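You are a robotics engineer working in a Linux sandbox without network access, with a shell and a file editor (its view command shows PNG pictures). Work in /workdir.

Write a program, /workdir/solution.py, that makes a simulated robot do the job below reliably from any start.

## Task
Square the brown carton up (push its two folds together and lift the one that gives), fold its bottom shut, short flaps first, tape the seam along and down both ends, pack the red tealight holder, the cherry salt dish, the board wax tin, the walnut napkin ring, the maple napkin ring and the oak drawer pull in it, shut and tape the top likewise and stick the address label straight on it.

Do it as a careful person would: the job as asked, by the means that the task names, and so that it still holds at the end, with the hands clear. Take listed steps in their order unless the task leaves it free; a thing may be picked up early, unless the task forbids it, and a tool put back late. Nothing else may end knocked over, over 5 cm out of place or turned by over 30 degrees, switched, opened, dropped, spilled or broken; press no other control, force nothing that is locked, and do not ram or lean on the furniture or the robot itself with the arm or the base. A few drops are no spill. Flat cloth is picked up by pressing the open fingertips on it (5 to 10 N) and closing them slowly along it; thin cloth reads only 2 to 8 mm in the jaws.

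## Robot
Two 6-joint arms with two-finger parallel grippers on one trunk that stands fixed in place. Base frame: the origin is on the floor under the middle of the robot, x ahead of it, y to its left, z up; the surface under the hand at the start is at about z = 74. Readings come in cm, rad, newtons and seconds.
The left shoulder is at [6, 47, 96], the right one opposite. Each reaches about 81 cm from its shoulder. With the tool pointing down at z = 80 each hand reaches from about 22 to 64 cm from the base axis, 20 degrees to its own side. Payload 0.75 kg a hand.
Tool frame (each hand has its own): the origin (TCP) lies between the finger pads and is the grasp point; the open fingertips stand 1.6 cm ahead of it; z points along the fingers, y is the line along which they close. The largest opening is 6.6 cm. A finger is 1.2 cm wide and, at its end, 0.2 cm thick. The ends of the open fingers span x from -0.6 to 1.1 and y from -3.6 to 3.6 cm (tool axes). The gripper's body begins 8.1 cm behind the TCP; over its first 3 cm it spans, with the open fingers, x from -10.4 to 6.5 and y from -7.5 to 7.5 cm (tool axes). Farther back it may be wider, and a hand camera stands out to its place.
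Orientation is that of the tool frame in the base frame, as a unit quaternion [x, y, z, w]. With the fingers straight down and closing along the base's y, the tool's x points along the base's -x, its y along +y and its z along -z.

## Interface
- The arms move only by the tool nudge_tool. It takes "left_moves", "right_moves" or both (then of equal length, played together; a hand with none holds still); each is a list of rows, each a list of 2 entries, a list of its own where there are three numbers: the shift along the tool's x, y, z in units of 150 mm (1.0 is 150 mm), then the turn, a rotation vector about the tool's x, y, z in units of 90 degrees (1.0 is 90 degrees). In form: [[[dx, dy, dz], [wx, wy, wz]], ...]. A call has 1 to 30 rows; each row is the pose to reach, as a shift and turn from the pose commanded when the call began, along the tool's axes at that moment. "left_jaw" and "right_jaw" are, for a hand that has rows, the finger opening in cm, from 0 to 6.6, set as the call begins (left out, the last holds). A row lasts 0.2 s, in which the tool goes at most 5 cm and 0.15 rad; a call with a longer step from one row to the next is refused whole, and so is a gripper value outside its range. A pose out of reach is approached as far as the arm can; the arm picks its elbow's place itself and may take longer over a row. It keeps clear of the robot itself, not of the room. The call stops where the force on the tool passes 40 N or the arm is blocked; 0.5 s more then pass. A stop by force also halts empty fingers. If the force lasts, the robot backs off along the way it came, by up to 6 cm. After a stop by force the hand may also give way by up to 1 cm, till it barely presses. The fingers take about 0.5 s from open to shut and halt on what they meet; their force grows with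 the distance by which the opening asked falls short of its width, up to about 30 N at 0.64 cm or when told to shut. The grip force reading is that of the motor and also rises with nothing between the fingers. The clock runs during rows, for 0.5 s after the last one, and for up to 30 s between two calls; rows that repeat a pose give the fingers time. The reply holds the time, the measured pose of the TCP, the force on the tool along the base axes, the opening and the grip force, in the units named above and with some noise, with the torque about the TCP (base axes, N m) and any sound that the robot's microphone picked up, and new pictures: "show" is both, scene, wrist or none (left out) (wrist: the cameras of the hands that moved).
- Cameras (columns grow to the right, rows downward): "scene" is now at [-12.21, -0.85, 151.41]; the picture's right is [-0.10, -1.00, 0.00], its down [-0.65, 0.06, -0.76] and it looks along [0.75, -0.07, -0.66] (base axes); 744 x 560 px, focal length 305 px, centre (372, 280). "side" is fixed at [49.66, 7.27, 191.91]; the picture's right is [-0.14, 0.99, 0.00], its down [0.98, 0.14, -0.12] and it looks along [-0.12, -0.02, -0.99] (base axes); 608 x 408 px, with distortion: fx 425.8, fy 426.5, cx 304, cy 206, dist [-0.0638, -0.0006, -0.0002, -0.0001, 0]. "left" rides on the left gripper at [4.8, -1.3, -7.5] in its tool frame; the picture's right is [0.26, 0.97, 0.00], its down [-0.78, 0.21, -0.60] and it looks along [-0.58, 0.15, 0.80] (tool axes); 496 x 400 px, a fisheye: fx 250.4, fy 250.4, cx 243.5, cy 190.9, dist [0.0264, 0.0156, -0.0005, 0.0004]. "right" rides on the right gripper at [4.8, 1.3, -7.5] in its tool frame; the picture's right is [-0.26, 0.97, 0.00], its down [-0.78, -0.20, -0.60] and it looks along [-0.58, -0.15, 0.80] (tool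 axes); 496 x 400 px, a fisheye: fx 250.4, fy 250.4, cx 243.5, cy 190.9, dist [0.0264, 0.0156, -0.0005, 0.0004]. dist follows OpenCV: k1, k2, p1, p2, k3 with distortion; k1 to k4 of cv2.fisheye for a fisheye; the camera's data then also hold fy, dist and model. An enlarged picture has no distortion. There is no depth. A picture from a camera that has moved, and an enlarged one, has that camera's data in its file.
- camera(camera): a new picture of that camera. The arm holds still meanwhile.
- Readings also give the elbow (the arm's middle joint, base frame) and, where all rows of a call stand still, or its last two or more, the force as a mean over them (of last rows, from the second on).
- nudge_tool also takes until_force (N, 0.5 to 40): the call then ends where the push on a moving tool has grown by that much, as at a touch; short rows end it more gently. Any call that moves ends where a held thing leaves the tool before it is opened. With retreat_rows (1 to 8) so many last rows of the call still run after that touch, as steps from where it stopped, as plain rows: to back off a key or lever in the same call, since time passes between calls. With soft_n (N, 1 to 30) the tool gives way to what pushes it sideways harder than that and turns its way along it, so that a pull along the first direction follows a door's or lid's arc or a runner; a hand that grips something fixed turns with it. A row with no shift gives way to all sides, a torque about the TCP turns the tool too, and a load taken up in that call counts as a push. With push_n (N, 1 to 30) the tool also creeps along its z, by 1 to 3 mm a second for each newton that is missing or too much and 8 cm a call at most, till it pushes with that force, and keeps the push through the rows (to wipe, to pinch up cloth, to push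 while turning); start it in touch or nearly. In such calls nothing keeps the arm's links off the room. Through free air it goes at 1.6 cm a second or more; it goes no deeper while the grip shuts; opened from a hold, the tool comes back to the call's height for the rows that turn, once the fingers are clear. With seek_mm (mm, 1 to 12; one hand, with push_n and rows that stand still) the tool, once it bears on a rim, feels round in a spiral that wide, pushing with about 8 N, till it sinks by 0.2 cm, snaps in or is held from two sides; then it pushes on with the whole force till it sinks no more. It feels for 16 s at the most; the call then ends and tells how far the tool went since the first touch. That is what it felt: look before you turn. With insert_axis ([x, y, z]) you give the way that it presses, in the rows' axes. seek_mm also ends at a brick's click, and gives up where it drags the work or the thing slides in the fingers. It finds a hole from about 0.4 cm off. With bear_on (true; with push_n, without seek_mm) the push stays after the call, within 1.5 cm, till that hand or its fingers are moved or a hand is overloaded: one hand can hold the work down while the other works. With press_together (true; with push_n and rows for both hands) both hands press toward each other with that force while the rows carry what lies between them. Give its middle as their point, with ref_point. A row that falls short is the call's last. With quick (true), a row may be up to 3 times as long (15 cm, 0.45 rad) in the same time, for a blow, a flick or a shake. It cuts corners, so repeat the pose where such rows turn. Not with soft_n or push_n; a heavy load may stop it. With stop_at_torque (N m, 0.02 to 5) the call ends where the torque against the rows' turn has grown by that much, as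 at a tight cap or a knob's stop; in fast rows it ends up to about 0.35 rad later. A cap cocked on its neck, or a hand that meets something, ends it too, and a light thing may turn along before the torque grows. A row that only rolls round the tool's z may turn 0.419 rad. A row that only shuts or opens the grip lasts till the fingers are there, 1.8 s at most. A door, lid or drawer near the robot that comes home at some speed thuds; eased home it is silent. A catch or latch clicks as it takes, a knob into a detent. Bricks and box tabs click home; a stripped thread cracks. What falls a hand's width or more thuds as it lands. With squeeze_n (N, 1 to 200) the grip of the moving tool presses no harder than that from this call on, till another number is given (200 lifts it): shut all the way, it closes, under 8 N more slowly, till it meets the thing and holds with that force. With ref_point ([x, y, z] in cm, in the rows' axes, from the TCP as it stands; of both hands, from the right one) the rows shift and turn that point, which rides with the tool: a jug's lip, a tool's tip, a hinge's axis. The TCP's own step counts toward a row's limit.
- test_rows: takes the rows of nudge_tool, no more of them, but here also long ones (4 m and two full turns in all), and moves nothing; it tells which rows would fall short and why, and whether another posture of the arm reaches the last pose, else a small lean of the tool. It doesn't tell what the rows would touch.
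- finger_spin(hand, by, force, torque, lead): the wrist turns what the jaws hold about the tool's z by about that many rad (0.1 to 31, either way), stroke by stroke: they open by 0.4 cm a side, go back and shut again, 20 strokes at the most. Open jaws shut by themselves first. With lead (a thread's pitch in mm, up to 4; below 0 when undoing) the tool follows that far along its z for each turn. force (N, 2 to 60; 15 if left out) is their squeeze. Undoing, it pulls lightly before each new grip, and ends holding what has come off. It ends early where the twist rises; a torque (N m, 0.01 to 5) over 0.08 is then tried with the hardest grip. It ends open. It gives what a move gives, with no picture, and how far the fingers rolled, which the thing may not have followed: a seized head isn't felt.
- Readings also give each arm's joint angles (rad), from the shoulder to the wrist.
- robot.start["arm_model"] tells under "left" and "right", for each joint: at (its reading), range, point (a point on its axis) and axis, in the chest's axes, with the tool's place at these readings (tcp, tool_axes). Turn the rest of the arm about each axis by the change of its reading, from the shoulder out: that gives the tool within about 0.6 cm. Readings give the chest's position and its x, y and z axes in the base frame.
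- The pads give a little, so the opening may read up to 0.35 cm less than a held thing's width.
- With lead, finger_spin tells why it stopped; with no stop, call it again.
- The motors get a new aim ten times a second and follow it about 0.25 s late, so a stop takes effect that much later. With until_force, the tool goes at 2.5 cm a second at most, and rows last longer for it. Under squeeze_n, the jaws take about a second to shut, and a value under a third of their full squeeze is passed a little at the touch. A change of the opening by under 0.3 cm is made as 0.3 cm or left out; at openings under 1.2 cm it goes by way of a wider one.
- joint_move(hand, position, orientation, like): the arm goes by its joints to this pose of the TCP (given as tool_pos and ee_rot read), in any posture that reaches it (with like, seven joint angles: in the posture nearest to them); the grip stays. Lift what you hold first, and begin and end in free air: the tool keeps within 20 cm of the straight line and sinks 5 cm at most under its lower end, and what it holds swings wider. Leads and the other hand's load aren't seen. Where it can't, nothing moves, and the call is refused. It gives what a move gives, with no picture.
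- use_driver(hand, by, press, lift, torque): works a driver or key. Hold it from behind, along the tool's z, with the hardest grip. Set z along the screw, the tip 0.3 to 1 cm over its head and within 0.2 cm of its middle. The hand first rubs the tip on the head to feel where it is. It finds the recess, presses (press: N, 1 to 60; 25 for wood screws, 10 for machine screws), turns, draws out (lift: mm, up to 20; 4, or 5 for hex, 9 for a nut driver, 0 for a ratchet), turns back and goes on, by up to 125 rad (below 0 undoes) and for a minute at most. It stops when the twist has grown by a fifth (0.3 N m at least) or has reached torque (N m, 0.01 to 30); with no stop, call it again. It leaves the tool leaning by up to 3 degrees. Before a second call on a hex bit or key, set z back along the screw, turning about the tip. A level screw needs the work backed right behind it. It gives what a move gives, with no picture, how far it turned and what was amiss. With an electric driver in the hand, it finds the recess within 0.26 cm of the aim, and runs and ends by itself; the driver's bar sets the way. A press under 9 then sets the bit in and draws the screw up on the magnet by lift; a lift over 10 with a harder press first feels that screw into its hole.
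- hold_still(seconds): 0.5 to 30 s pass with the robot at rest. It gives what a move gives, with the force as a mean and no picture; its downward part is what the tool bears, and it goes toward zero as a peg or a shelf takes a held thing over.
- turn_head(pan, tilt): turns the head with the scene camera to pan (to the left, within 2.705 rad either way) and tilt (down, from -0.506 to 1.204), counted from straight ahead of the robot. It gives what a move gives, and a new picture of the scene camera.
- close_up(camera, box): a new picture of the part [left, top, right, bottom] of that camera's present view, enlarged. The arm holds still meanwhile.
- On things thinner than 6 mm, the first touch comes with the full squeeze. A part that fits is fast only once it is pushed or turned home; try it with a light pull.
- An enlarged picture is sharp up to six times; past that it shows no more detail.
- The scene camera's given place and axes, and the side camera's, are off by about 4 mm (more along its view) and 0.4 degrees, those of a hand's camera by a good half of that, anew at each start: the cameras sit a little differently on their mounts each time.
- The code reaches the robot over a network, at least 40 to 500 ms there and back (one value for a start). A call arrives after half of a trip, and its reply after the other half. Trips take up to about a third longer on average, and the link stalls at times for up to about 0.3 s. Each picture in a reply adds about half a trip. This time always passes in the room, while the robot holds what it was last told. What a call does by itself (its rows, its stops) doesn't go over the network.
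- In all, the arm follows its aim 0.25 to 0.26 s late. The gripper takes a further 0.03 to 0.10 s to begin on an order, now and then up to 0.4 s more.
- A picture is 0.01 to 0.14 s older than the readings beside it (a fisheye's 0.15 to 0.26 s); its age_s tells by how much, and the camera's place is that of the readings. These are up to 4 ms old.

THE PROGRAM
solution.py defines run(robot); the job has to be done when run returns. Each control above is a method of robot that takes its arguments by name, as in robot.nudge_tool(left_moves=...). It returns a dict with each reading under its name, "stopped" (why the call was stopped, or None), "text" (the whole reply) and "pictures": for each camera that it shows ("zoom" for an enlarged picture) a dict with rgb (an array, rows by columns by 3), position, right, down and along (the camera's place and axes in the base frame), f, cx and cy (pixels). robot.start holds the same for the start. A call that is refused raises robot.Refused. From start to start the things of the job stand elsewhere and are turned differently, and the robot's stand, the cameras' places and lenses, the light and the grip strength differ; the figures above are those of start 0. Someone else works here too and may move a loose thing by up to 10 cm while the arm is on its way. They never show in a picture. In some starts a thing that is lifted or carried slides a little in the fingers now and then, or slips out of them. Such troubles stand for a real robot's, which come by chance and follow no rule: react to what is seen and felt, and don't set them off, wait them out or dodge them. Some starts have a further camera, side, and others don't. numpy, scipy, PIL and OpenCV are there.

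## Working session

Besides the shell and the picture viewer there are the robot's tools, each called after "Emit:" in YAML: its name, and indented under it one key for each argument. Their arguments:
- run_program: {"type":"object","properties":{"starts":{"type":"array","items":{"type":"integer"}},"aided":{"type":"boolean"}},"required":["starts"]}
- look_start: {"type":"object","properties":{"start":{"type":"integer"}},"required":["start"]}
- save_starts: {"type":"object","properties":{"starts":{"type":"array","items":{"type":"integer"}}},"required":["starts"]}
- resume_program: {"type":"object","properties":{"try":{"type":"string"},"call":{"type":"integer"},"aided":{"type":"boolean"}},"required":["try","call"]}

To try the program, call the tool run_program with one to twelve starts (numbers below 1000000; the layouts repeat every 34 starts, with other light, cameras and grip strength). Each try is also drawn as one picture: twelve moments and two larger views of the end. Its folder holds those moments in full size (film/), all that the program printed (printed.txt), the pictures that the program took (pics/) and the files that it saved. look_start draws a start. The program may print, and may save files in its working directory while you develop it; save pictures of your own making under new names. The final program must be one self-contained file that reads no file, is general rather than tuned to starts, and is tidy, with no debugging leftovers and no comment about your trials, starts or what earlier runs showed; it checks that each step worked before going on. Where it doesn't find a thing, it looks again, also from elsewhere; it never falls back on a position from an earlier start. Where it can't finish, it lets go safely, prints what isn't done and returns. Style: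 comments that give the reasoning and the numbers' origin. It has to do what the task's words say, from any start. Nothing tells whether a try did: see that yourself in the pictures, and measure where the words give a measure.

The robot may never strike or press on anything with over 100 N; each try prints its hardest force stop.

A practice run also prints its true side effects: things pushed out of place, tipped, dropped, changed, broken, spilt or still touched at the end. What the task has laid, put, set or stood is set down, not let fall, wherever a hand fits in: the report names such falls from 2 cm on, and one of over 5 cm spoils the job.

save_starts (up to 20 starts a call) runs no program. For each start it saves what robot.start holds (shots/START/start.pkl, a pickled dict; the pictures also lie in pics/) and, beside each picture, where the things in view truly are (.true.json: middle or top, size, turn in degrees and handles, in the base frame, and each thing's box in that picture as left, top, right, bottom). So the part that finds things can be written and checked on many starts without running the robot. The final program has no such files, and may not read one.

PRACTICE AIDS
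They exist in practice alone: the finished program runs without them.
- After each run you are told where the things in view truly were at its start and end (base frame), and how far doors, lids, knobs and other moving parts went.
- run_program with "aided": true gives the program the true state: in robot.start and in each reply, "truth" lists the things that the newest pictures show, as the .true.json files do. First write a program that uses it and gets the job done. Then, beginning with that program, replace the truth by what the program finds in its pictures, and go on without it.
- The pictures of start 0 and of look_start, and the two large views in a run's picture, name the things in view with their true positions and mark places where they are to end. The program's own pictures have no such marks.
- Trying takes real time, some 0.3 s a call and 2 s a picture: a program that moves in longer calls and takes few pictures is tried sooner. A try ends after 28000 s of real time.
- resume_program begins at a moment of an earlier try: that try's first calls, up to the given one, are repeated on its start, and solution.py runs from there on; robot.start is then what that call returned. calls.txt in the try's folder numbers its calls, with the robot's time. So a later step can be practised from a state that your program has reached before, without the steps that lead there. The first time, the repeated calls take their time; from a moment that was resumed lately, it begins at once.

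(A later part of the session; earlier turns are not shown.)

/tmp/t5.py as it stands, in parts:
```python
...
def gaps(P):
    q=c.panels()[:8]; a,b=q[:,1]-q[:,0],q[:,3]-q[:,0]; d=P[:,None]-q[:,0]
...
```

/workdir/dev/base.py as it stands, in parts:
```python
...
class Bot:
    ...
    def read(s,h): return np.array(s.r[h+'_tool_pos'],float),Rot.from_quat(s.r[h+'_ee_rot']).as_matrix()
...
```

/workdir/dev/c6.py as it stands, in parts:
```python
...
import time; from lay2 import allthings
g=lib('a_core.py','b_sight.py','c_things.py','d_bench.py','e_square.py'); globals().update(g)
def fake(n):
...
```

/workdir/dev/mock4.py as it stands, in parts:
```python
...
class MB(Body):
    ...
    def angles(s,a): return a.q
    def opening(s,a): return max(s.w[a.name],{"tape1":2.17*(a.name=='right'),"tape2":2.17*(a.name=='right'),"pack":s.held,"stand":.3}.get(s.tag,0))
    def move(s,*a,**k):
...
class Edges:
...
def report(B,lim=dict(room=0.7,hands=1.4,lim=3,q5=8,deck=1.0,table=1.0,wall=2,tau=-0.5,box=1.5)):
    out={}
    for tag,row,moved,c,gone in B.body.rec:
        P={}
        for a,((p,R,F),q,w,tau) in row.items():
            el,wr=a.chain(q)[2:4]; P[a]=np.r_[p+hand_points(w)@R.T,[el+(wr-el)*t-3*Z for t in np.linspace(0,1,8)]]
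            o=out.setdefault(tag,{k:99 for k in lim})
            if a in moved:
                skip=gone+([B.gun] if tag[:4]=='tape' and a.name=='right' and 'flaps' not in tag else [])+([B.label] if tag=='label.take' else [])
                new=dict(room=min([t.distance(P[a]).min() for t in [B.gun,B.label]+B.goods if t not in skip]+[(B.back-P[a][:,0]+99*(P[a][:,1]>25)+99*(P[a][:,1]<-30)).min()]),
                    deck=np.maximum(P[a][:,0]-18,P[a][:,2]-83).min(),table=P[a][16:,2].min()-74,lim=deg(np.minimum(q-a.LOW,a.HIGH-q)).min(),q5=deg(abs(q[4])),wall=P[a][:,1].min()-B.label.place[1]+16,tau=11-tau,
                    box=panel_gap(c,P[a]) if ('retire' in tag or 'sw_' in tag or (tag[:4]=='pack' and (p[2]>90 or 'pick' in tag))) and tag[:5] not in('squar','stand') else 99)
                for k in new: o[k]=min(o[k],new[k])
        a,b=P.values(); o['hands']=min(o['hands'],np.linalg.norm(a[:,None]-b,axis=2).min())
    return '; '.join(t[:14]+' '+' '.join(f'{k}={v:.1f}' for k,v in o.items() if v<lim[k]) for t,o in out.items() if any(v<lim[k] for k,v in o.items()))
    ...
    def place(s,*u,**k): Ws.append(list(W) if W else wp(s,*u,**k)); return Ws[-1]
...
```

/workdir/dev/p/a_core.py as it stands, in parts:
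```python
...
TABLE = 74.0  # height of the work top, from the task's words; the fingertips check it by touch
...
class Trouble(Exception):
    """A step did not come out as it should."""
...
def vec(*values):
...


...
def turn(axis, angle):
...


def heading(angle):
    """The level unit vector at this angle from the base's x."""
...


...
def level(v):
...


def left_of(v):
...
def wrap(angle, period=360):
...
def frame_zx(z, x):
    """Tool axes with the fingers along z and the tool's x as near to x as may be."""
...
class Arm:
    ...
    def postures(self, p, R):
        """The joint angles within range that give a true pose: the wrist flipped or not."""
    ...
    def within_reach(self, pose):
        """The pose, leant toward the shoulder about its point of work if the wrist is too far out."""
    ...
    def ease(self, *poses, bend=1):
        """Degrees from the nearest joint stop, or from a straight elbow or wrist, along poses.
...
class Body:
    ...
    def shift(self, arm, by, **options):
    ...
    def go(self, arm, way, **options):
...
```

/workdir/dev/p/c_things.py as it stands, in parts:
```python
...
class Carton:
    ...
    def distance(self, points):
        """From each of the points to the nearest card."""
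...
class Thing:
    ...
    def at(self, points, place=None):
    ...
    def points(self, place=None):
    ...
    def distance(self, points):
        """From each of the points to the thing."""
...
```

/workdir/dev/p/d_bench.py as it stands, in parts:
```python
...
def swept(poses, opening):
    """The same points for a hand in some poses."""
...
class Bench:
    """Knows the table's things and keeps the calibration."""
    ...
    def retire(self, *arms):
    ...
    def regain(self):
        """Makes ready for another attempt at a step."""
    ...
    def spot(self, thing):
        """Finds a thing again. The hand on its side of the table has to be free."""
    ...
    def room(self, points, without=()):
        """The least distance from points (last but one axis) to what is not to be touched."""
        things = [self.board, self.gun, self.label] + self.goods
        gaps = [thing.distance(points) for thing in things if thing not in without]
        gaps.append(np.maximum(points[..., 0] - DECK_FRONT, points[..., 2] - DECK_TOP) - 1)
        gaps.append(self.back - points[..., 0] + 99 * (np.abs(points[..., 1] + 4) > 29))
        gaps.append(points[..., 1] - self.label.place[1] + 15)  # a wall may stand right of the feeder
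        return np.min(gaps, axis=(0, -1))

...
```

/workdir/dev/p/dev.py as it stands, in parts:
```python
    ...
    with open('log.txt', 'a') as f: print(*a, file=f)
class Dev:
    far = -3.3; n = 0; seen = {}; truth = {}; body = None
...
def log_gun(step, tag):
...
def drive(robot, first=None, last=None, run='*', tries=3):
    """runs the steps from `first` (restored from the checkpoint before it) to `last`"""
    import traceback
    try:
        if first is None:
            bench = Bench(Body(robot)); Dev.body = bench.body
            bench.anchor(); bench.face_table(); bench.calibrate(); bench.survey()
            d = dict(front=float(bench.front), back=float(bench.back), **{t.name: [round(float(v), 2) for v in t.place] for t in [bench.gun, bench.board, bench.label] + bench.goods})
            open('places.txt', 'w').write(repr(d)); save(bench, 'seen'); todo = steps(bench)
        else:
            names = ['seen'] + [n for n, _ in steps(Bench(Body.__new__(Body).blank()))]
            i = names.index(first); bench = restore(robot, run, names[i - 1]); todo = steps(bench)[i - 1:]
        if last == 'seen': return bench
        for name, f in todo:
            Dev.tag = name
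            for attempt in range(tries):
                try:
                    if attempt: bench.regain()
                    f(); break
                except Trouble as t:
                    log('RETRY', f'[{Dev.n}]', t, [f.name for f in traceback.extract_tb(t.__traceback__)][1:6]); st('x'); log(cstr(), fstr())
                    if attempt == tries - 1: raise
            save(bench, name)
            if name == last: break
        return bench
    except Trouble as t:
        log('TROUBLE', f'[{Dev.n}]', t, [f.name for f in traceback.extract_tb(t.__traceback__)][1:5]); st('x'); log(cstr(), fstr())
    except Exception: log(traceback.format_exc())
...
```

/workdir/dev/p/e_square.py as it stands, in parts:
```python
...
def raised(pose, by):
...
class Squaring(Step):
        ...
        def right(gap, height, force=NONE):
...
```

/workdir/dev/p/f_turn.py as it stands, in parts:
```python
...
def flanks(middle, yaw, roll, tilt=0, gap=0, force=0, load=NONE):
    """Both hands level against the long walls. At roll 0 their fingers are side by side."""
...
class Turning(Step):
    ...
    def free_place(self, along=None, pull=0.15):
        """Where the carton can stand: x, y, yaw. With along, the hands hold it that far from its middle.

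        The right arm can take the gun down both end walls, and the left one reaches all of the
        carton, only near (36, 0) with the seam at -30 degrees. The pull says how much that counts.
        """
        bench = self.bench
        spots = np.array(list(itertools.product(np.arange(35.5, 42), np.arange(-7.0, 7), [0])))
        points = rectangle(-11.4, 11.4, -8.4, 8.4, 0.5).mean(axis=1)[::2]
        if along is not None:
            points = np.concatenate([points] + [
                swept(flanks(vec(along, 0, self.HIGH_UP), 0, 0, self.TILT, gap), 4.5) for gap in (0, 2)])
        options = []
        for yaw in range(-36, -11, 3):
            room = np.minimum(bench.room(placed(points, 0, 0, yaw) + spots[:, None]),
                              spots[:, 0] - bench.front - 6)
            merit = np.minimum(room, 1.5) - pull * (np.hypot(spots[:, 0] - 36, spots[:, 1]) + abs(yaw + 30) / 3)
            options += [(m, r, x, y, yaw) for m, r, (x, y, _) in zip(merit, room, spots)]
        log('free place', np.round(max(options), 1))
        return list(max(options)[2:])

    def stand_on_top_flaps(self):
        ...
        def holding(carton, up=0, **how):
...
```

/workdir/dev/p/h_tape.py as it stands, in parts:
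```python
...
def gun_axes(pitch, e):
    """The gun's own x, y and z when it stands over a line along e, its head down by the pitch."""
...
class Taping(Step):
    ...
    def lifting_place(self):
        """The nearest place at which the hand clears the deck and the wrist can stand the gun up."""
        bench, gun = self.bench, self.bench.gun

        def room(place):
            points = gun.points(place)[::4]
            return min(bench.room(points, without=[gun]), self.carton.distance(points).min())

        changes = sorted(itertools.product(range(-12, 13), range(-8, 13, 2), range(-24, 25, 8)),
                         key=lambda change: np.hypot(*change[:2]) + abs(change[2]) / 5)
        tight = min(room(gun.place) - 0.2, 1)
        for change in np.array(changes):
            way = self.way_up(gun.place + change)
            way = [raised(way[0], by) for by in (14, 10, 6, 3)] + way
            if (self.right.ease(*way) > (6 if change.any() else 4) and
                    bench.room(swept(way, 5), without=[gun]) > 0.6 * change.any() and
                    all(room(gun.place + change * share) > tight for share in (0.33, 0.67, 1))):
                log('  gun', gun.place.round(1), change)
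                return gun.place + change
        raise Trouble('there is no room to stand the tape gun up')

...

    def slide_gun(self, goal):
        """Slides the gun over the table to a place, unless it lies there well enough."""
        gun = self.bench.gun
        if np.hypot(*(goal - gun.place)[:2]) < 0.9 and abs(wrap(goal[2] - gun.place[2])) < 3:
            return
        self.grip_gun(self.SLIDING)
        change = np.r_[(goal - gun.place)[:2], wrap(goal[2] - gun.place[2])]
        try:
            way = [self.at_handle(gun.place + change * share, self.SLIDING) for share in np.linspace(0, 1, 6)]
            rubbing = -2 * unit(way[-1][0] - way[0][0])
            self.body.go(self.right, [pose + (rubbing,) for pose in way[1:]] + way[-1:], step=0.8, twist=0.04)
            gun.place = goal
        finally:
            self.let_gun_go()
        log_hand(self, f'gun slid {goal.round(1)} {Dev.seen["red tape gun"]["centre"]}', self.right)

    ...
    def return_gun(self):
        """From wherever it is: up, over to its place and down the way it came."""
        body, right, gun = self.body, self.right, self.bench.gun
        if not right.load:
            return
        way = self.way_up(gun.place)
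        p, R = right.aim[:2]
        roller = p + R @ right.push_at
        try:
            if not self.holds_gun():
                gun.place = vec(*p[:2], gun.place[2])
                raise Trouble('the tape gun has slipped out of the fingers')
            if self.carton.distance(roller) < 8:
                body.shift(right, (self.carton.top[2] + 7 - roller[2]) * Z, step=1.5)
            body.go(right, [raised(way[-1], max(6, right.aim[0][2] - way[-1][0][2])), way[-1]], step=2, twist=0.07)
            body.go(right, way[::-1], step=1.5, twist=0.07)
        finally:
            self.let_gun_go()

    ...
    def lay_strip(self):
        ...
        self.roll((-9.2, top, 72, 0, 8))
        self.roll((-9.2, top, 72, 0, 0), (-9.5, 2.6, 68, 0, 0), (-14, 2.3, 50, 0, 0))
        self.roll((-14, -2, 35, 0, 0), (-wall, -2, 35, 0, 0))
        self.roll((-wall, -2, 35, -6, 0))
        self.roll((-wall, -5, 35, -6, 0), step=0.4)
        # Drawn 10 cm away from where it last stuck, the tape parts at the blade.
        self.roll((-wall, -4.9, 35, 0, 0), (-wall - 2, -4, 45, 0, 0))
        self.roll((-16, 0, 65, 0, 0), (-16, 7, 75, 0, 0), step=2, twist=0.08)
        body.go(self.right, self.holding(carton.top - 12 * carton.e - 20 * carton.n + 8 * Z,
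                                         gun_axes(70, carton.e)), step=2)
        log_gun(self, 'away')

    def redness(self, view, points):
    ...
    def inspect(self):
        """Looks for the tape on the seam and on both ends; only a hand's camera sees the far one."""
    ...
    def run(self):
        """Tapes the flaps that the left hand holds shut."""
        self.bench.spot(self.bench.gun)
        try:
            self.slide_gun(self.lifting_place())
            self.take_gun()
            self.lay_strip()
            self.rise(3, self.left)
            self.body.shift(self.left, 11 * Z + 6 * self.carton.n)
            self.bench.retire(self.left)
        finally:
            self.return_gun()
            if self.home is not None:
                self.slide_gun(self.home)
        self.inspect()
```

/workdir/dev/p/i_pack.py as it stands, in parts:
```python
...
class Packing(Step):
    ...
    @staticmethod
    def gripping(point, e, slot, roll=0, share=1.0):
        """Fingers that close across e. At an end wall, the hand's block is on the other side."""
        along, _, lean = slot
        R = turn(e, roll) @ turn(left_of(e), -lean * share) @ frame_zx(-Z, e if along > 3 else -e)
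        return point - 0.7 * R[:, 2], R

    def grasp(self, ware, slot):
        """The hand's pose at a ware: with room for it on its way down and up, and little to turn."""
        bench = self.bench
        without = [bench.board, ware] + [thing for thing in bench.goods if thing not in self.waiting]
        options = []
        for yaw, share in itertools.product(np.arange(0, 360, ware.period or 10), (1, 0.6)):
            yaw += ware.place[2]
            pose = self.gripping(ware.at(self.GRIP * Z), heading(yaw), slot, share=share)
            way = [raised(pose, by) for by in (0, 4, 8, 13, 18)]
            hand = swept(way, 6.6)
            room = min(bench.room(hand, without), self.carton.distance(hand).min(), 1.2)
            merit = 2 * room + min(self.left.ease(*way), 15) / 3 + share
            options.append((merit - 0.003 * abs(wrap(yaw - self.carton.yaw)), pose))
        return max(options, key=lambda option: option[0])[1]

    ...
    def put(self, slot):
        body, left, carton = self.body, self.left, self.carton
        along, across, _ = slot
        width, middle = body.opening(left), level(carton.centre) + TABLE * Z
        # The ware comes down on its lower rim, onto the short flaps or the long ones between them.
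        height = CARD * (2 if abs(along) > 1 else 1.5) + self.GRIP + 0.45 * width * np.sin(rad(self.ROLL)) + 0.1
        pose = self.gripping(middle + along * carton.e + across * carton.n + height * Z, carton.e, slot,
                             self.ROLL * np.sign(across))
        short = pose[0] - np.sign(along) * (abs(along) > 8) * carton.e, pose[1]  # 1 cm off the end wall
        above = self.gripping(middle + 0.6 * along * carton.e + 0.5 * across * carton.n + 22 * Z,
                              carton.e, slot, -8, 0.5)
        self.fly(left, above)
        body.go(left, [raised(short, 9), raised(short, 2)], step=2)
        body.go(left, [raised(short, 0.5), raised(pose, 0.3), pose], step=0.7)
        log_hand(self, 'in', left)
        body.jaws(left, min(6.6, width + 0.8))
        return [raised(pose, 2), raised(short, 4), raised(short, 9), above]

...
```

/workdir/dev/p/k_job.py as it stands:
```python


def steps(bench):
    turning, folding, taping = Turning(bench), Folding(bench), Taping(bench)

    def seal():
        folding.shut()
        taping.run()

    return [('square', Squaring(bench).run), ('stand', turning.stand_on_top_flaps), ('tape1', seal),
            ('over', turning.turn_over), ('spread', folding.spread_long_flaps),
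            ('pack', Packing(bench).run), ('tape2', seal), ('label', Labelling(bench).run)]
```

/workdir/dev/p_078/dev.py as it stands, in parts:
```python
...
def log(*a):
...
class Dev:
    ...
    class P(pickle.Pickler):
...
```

```bash
cd /workdir/dev/p; python3 - <<'EOF'
def sub(f, a, b):
    s=open(f).read(); assert s.count(a)==1,(f,a,s.count(a)); open(f,'w').write(s.replace(a,b))
sub('d_bench.py','''        gaps.append(self.back - points[..., 0] + 99 * (np.abs(points[..., 1] + 4) > 29))
''','''        card = self.back + 0.4 * (points[..., 2] - TABLE)  # it leans back, behind the carton
        gaps.append(card - points[..., 0] + 99 * (np.abs(points[..., 1] + 4) > 29))
''')
sub('h_tape.py','''            if self.carton.distance(roller) < 8:
                body.shift(right, (self.carton.top[2] + 7 - roller[2]) * Z, step=1.5)
            body.go(right, [raised(way[-1], max(6, right.aim[0][2] - way[-1][0][2])), way[-1]], step=2, twist=0.07)
''','''            if self.carton.distance(roller) < 8:
                body.shift(right, (self.carton.top[2] + 7 - roller[2]) * Z, step=1.5)
                self.away()
            body.go(right, [raised(way[-1], 6), way[-1]], step=2, twist=0.07)
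''')
sub('h_tape.py','''        body.go(self.right, self.holding(carton.top - 12 * carton.e - 20 * carton.n + 8 * Z,
                                         gun_axes(70, carton.e)), step=2)
        log_gun(self, 'away')
''','''        self.away()

    def away(self):
        carton = self.carton
        self.body.go(self.right, self.holding(carton.top - 12 * carton.e - 20 * carton.n + 8 * Z,
                                              gun_axes(70, carton.e)), step=2)
        log_gun(self, 'away')
''')
sub('h_tape.py','''            self.return_gun()
            if self.home is not None:
                self.slide_gun(self.home)
        self.inspect()
''','''            self.return_gun()
        self.inspect()

    def slide_home(self):
        self.bench.spot(self.bench.gun)
        self.slide_gun(self.home, 2)
        self.bench.retire(self.right)
''')
sub('h_tape.py','''    def slide_gun(self, goal):
        """Slides the gun over the table to a place, unless it lies there well enough."""
        gun = self.bench.gun
        if np.hypot(*(goal - gun.place)[:2]) < 0.9 and abs(wrap(goal[2] - gun.place[2])) < 3:
            return''','''    def slide_gun(self, goal, slack=0.5):
        """Slides the gun over the table to a place, unless it lies within slack cm of it."""
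        gun = self.bench.gun
        if np.abs(gun.points(goal) - gun.points()).max() < slack:
            return''')
sub('k_job.py',"('tape2', seal), ","('tape2', seal), ('home', taping.slide_home), ")
sub('i_pack.py','''    def gripping(point, e, slot, roll=0, share=1.0):
        """Fingers that close across e. At an end wall, the hand's block is on the other side."""
        along, _, lean = slot
        R = turn(e, roll) @ turn(left_of(e), -lean * share) @ frame_zx(-Z, e if along > 3 else -e)''','''    def gripping(point, e, along, lean, roll=0):
        """Fingers that close across e. At an end wall, the hand's block is on the other side."""
        R = turn(e, roll) @ turn(left_of(e), -lean) @ frame_zx(-Z, e if along > 3 else -e)''')
sub('i_pack.py','''        """The hand's pose at a ware: with room for it on its way down and up, and little to turn."""
        bench = self.bench
''','''        """The hand's pose at a ware: with room for it on its way down and up, and little to turn.

        If it has to lean otherwise than at the slot, the ware will be set down tilted by that much.
        """
        bench, (along, _, lean) = self.bench, slot
''')
sub('i_pack.py','''        for yaw, share in itertools.product(np.arange(0, 360, ware.period or 10), (1, 0.6)):
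            yaw += ware.place[2]
            pose = self.gripping(ware.at(self.GRIP * Z), heading(yaw), slot, share=share)
            way = [raised(pose, by) for by in (0, 4, 8, 13, 18)]
''','''        for yaw, more in itertools.product(np.arange(0, 360, ware.period or 10), (0, -9, 9, 18)):
            if abs(lean) + more > 32:  # the block would come too near the table
                continue
            yaw += ware.place[2]
            pose = self.gripping(ware.at(self.GRIP * Z), heading(yaw), along, lean + more * np.sign(lean))
            way = [pose] + [self.left.within_reach(raised(pose, by)) for by in (4, 8, 13, 18)]
''')
sub('i_pack.py',"min(self.left.ease(*way), 15) / 3 + share","min(self.left.ease(*way), 10) / 2 - 0.06 * abs(more)")
sub('i_pack.py',"        along, across, _ = slot\n","        along, across, lean = slot\n")
sub('i_pack.py','''height * Z, carton.e, slot,
                             self.ROLL * np.sign(across))''','''height * Z, carton.e,
                             along, lean, self.ROLL * np.sign(across))''')
sub('i_pack.py',"carton.e, slot, -8, 0.5)","carton.e, along, lean / 2, -8)")
sub('f_turn.py','''        log('free place', np.round(max(options), 1))
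        return list(max(options)[2:])
''','''        for _, room, x, y, yaw in sorted(options, reverse=True):
            beyond = flanks(vec(x, y, TABLE + self.HIGH_UP) + 4 * heading(yaw), yaw, 0, self.TILT)
            if all(arm.postures(*pose[:2]) for arm, pose in zip(self.body.arms, beyond)):
                log('free place', x, y, yaw, f'room {room:.1f}')
                return [x, y, yaw]
        raise Trouble('there is no place for the carton')
''')
s=open('../mock4.py').read()
s=s.replace("(B.back-P[a][:,0]+99","(B.back+.5*(P[a][:,2]-74)-P[a][:,0]+99")
s=s.replace('''"tape2":2.17*(a.name=='right'),''','''"tape2":2.17*(a.name=='right'),"home":2.17,''').replace("if tag[:4]=='tape' and a.name","if tag[:4] in('tape','home') and a.name")
open('../mock4.py','w').write(s)
EOF
cd ..; time OMP_NUM_THREADS=1 python3 mock4.py 2>&1 | sed 's/\[36, 0, -30, 38, 0, -21, 36, 0, -30\]//; s/gun\[\[0, 0, 0\]\]//; s/\.0\b//g; s/lab\[-15, 30, 1\]//' | cut -c1-330 | grep -E "=|!|rror"
```

```text
3  gun[[6, 0, -8]]  over.quarter_t room=0.5
4    tape1.return_g wall=-0.1; tape2.return_g wall=0.1
12  gun[[0, 2, -16]] lab[-20, 30, 1] pack.pick box=1.3
14 [36, 0, -30, 40, 0, -24, 36, 2, -30] gun[[2, 0, 0]]  tape1.return_g wall=0.8; over.quarter_t room=0.5; over.slide room=0.6; tape2.lay_stri tau=-0.7
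15 [36, 0, -30, 40, -3, -24, 36, 0, -30] gun[[1, 0, -24]]  pack.pick box=1.2
16  gun[[6, 2, 0]] lab[-15, 35, 1] over.quarter_t room=0.5; over.slide room=0.3
17 [36, 0, -30, 38, 0, -21, 36, 1, -30] gun[[9, 0, 0]] lab[-15, 35, 1] tape1.return_g wall=1.9; over.quarter_t room=0.5; over.slide room=-0.9
21 [36, 0, -30, 36, 0, -15, 36, -1, -30] gun[[9, 4, -8]] lab[-25, 35, 1] pack.pick box=1.3
22   lab[-25, 30, 1] tape1.return_g tau=-0.8; tape2.return_g tau=-0.8
24  gun[[10, 0, 0]] lab[-25, 40, 1] over.quarter_t room=0.4; over.slide room=-0.9
27    tape1.return_g wall=-0.1; tape2.return_g wall=0.2
28  gun[[-1, 0, -24]] lab[-25, 30, 1] pack.pick box=1.4
29 [36, 0, -30, 36, 0, -15, 38, 1, -30] gun[[0, 0, -16]]  over.slide room=0.5; pack.pick box=-0.2; pack.pack box=-0
31  gun[[4, 0, -8]]  pack.pick box=1.5
32  gun[[4, 0, 0]]  over.quarter_t room=0.5; over.slide room=-0.4
real	1m48.925s
user	3m33.610s
sys	0m1.528s
```

```bash
cd /workdir/dev/p; python3 - <<'EOF'
def sub(f, a, b):
    s=open(f).read(); assert s.count(a)==1,(f,a,s.count(a)); open(f,'w').write(s.replace(a,b))
sub('h_tape.py','''            if (self.right.ease(*way) > (6 if change.any() else 4) and
                    bench.room(swept(way, 5), without=[gun]) > 0.6 * change.any() and
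''','''            spare = change.any()  # for the error of the slide
            # With the standing gun over 62 cm from its axis, the shoulder stalls.
            if (np.linalg.norm(level(gun.at(self.ROLLER, gun.place + change) - self.right.shoulder)) < 62 - spare and
                    self.right.ease(*way) > 4 + 2 * spare and
                    bench.room(swept(way, 5), without=[gun]) > 0.6 * spare and
''')
sub('dev.py','''                    if attempt: bench.regain()
''','''                    Dev.far = -3.3 if attempt else FARS[(int(bench.gun.place[0] * 100) + (name == 'tape2')) % len(FARS)]
                    if attempt: bench.regain()
''')
sub('dev.py','class Dev:','FARS = [-3.3, -4.2, -5.0]\nclass Dev:')
EOF
echo "def run(robot): drive(robot)" > x2.py; ./mk [a-w]_*.py dev.py x2.py; cd /workdir; python3 -c "import solution"
```

```text
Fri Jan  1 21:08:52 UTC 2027
```

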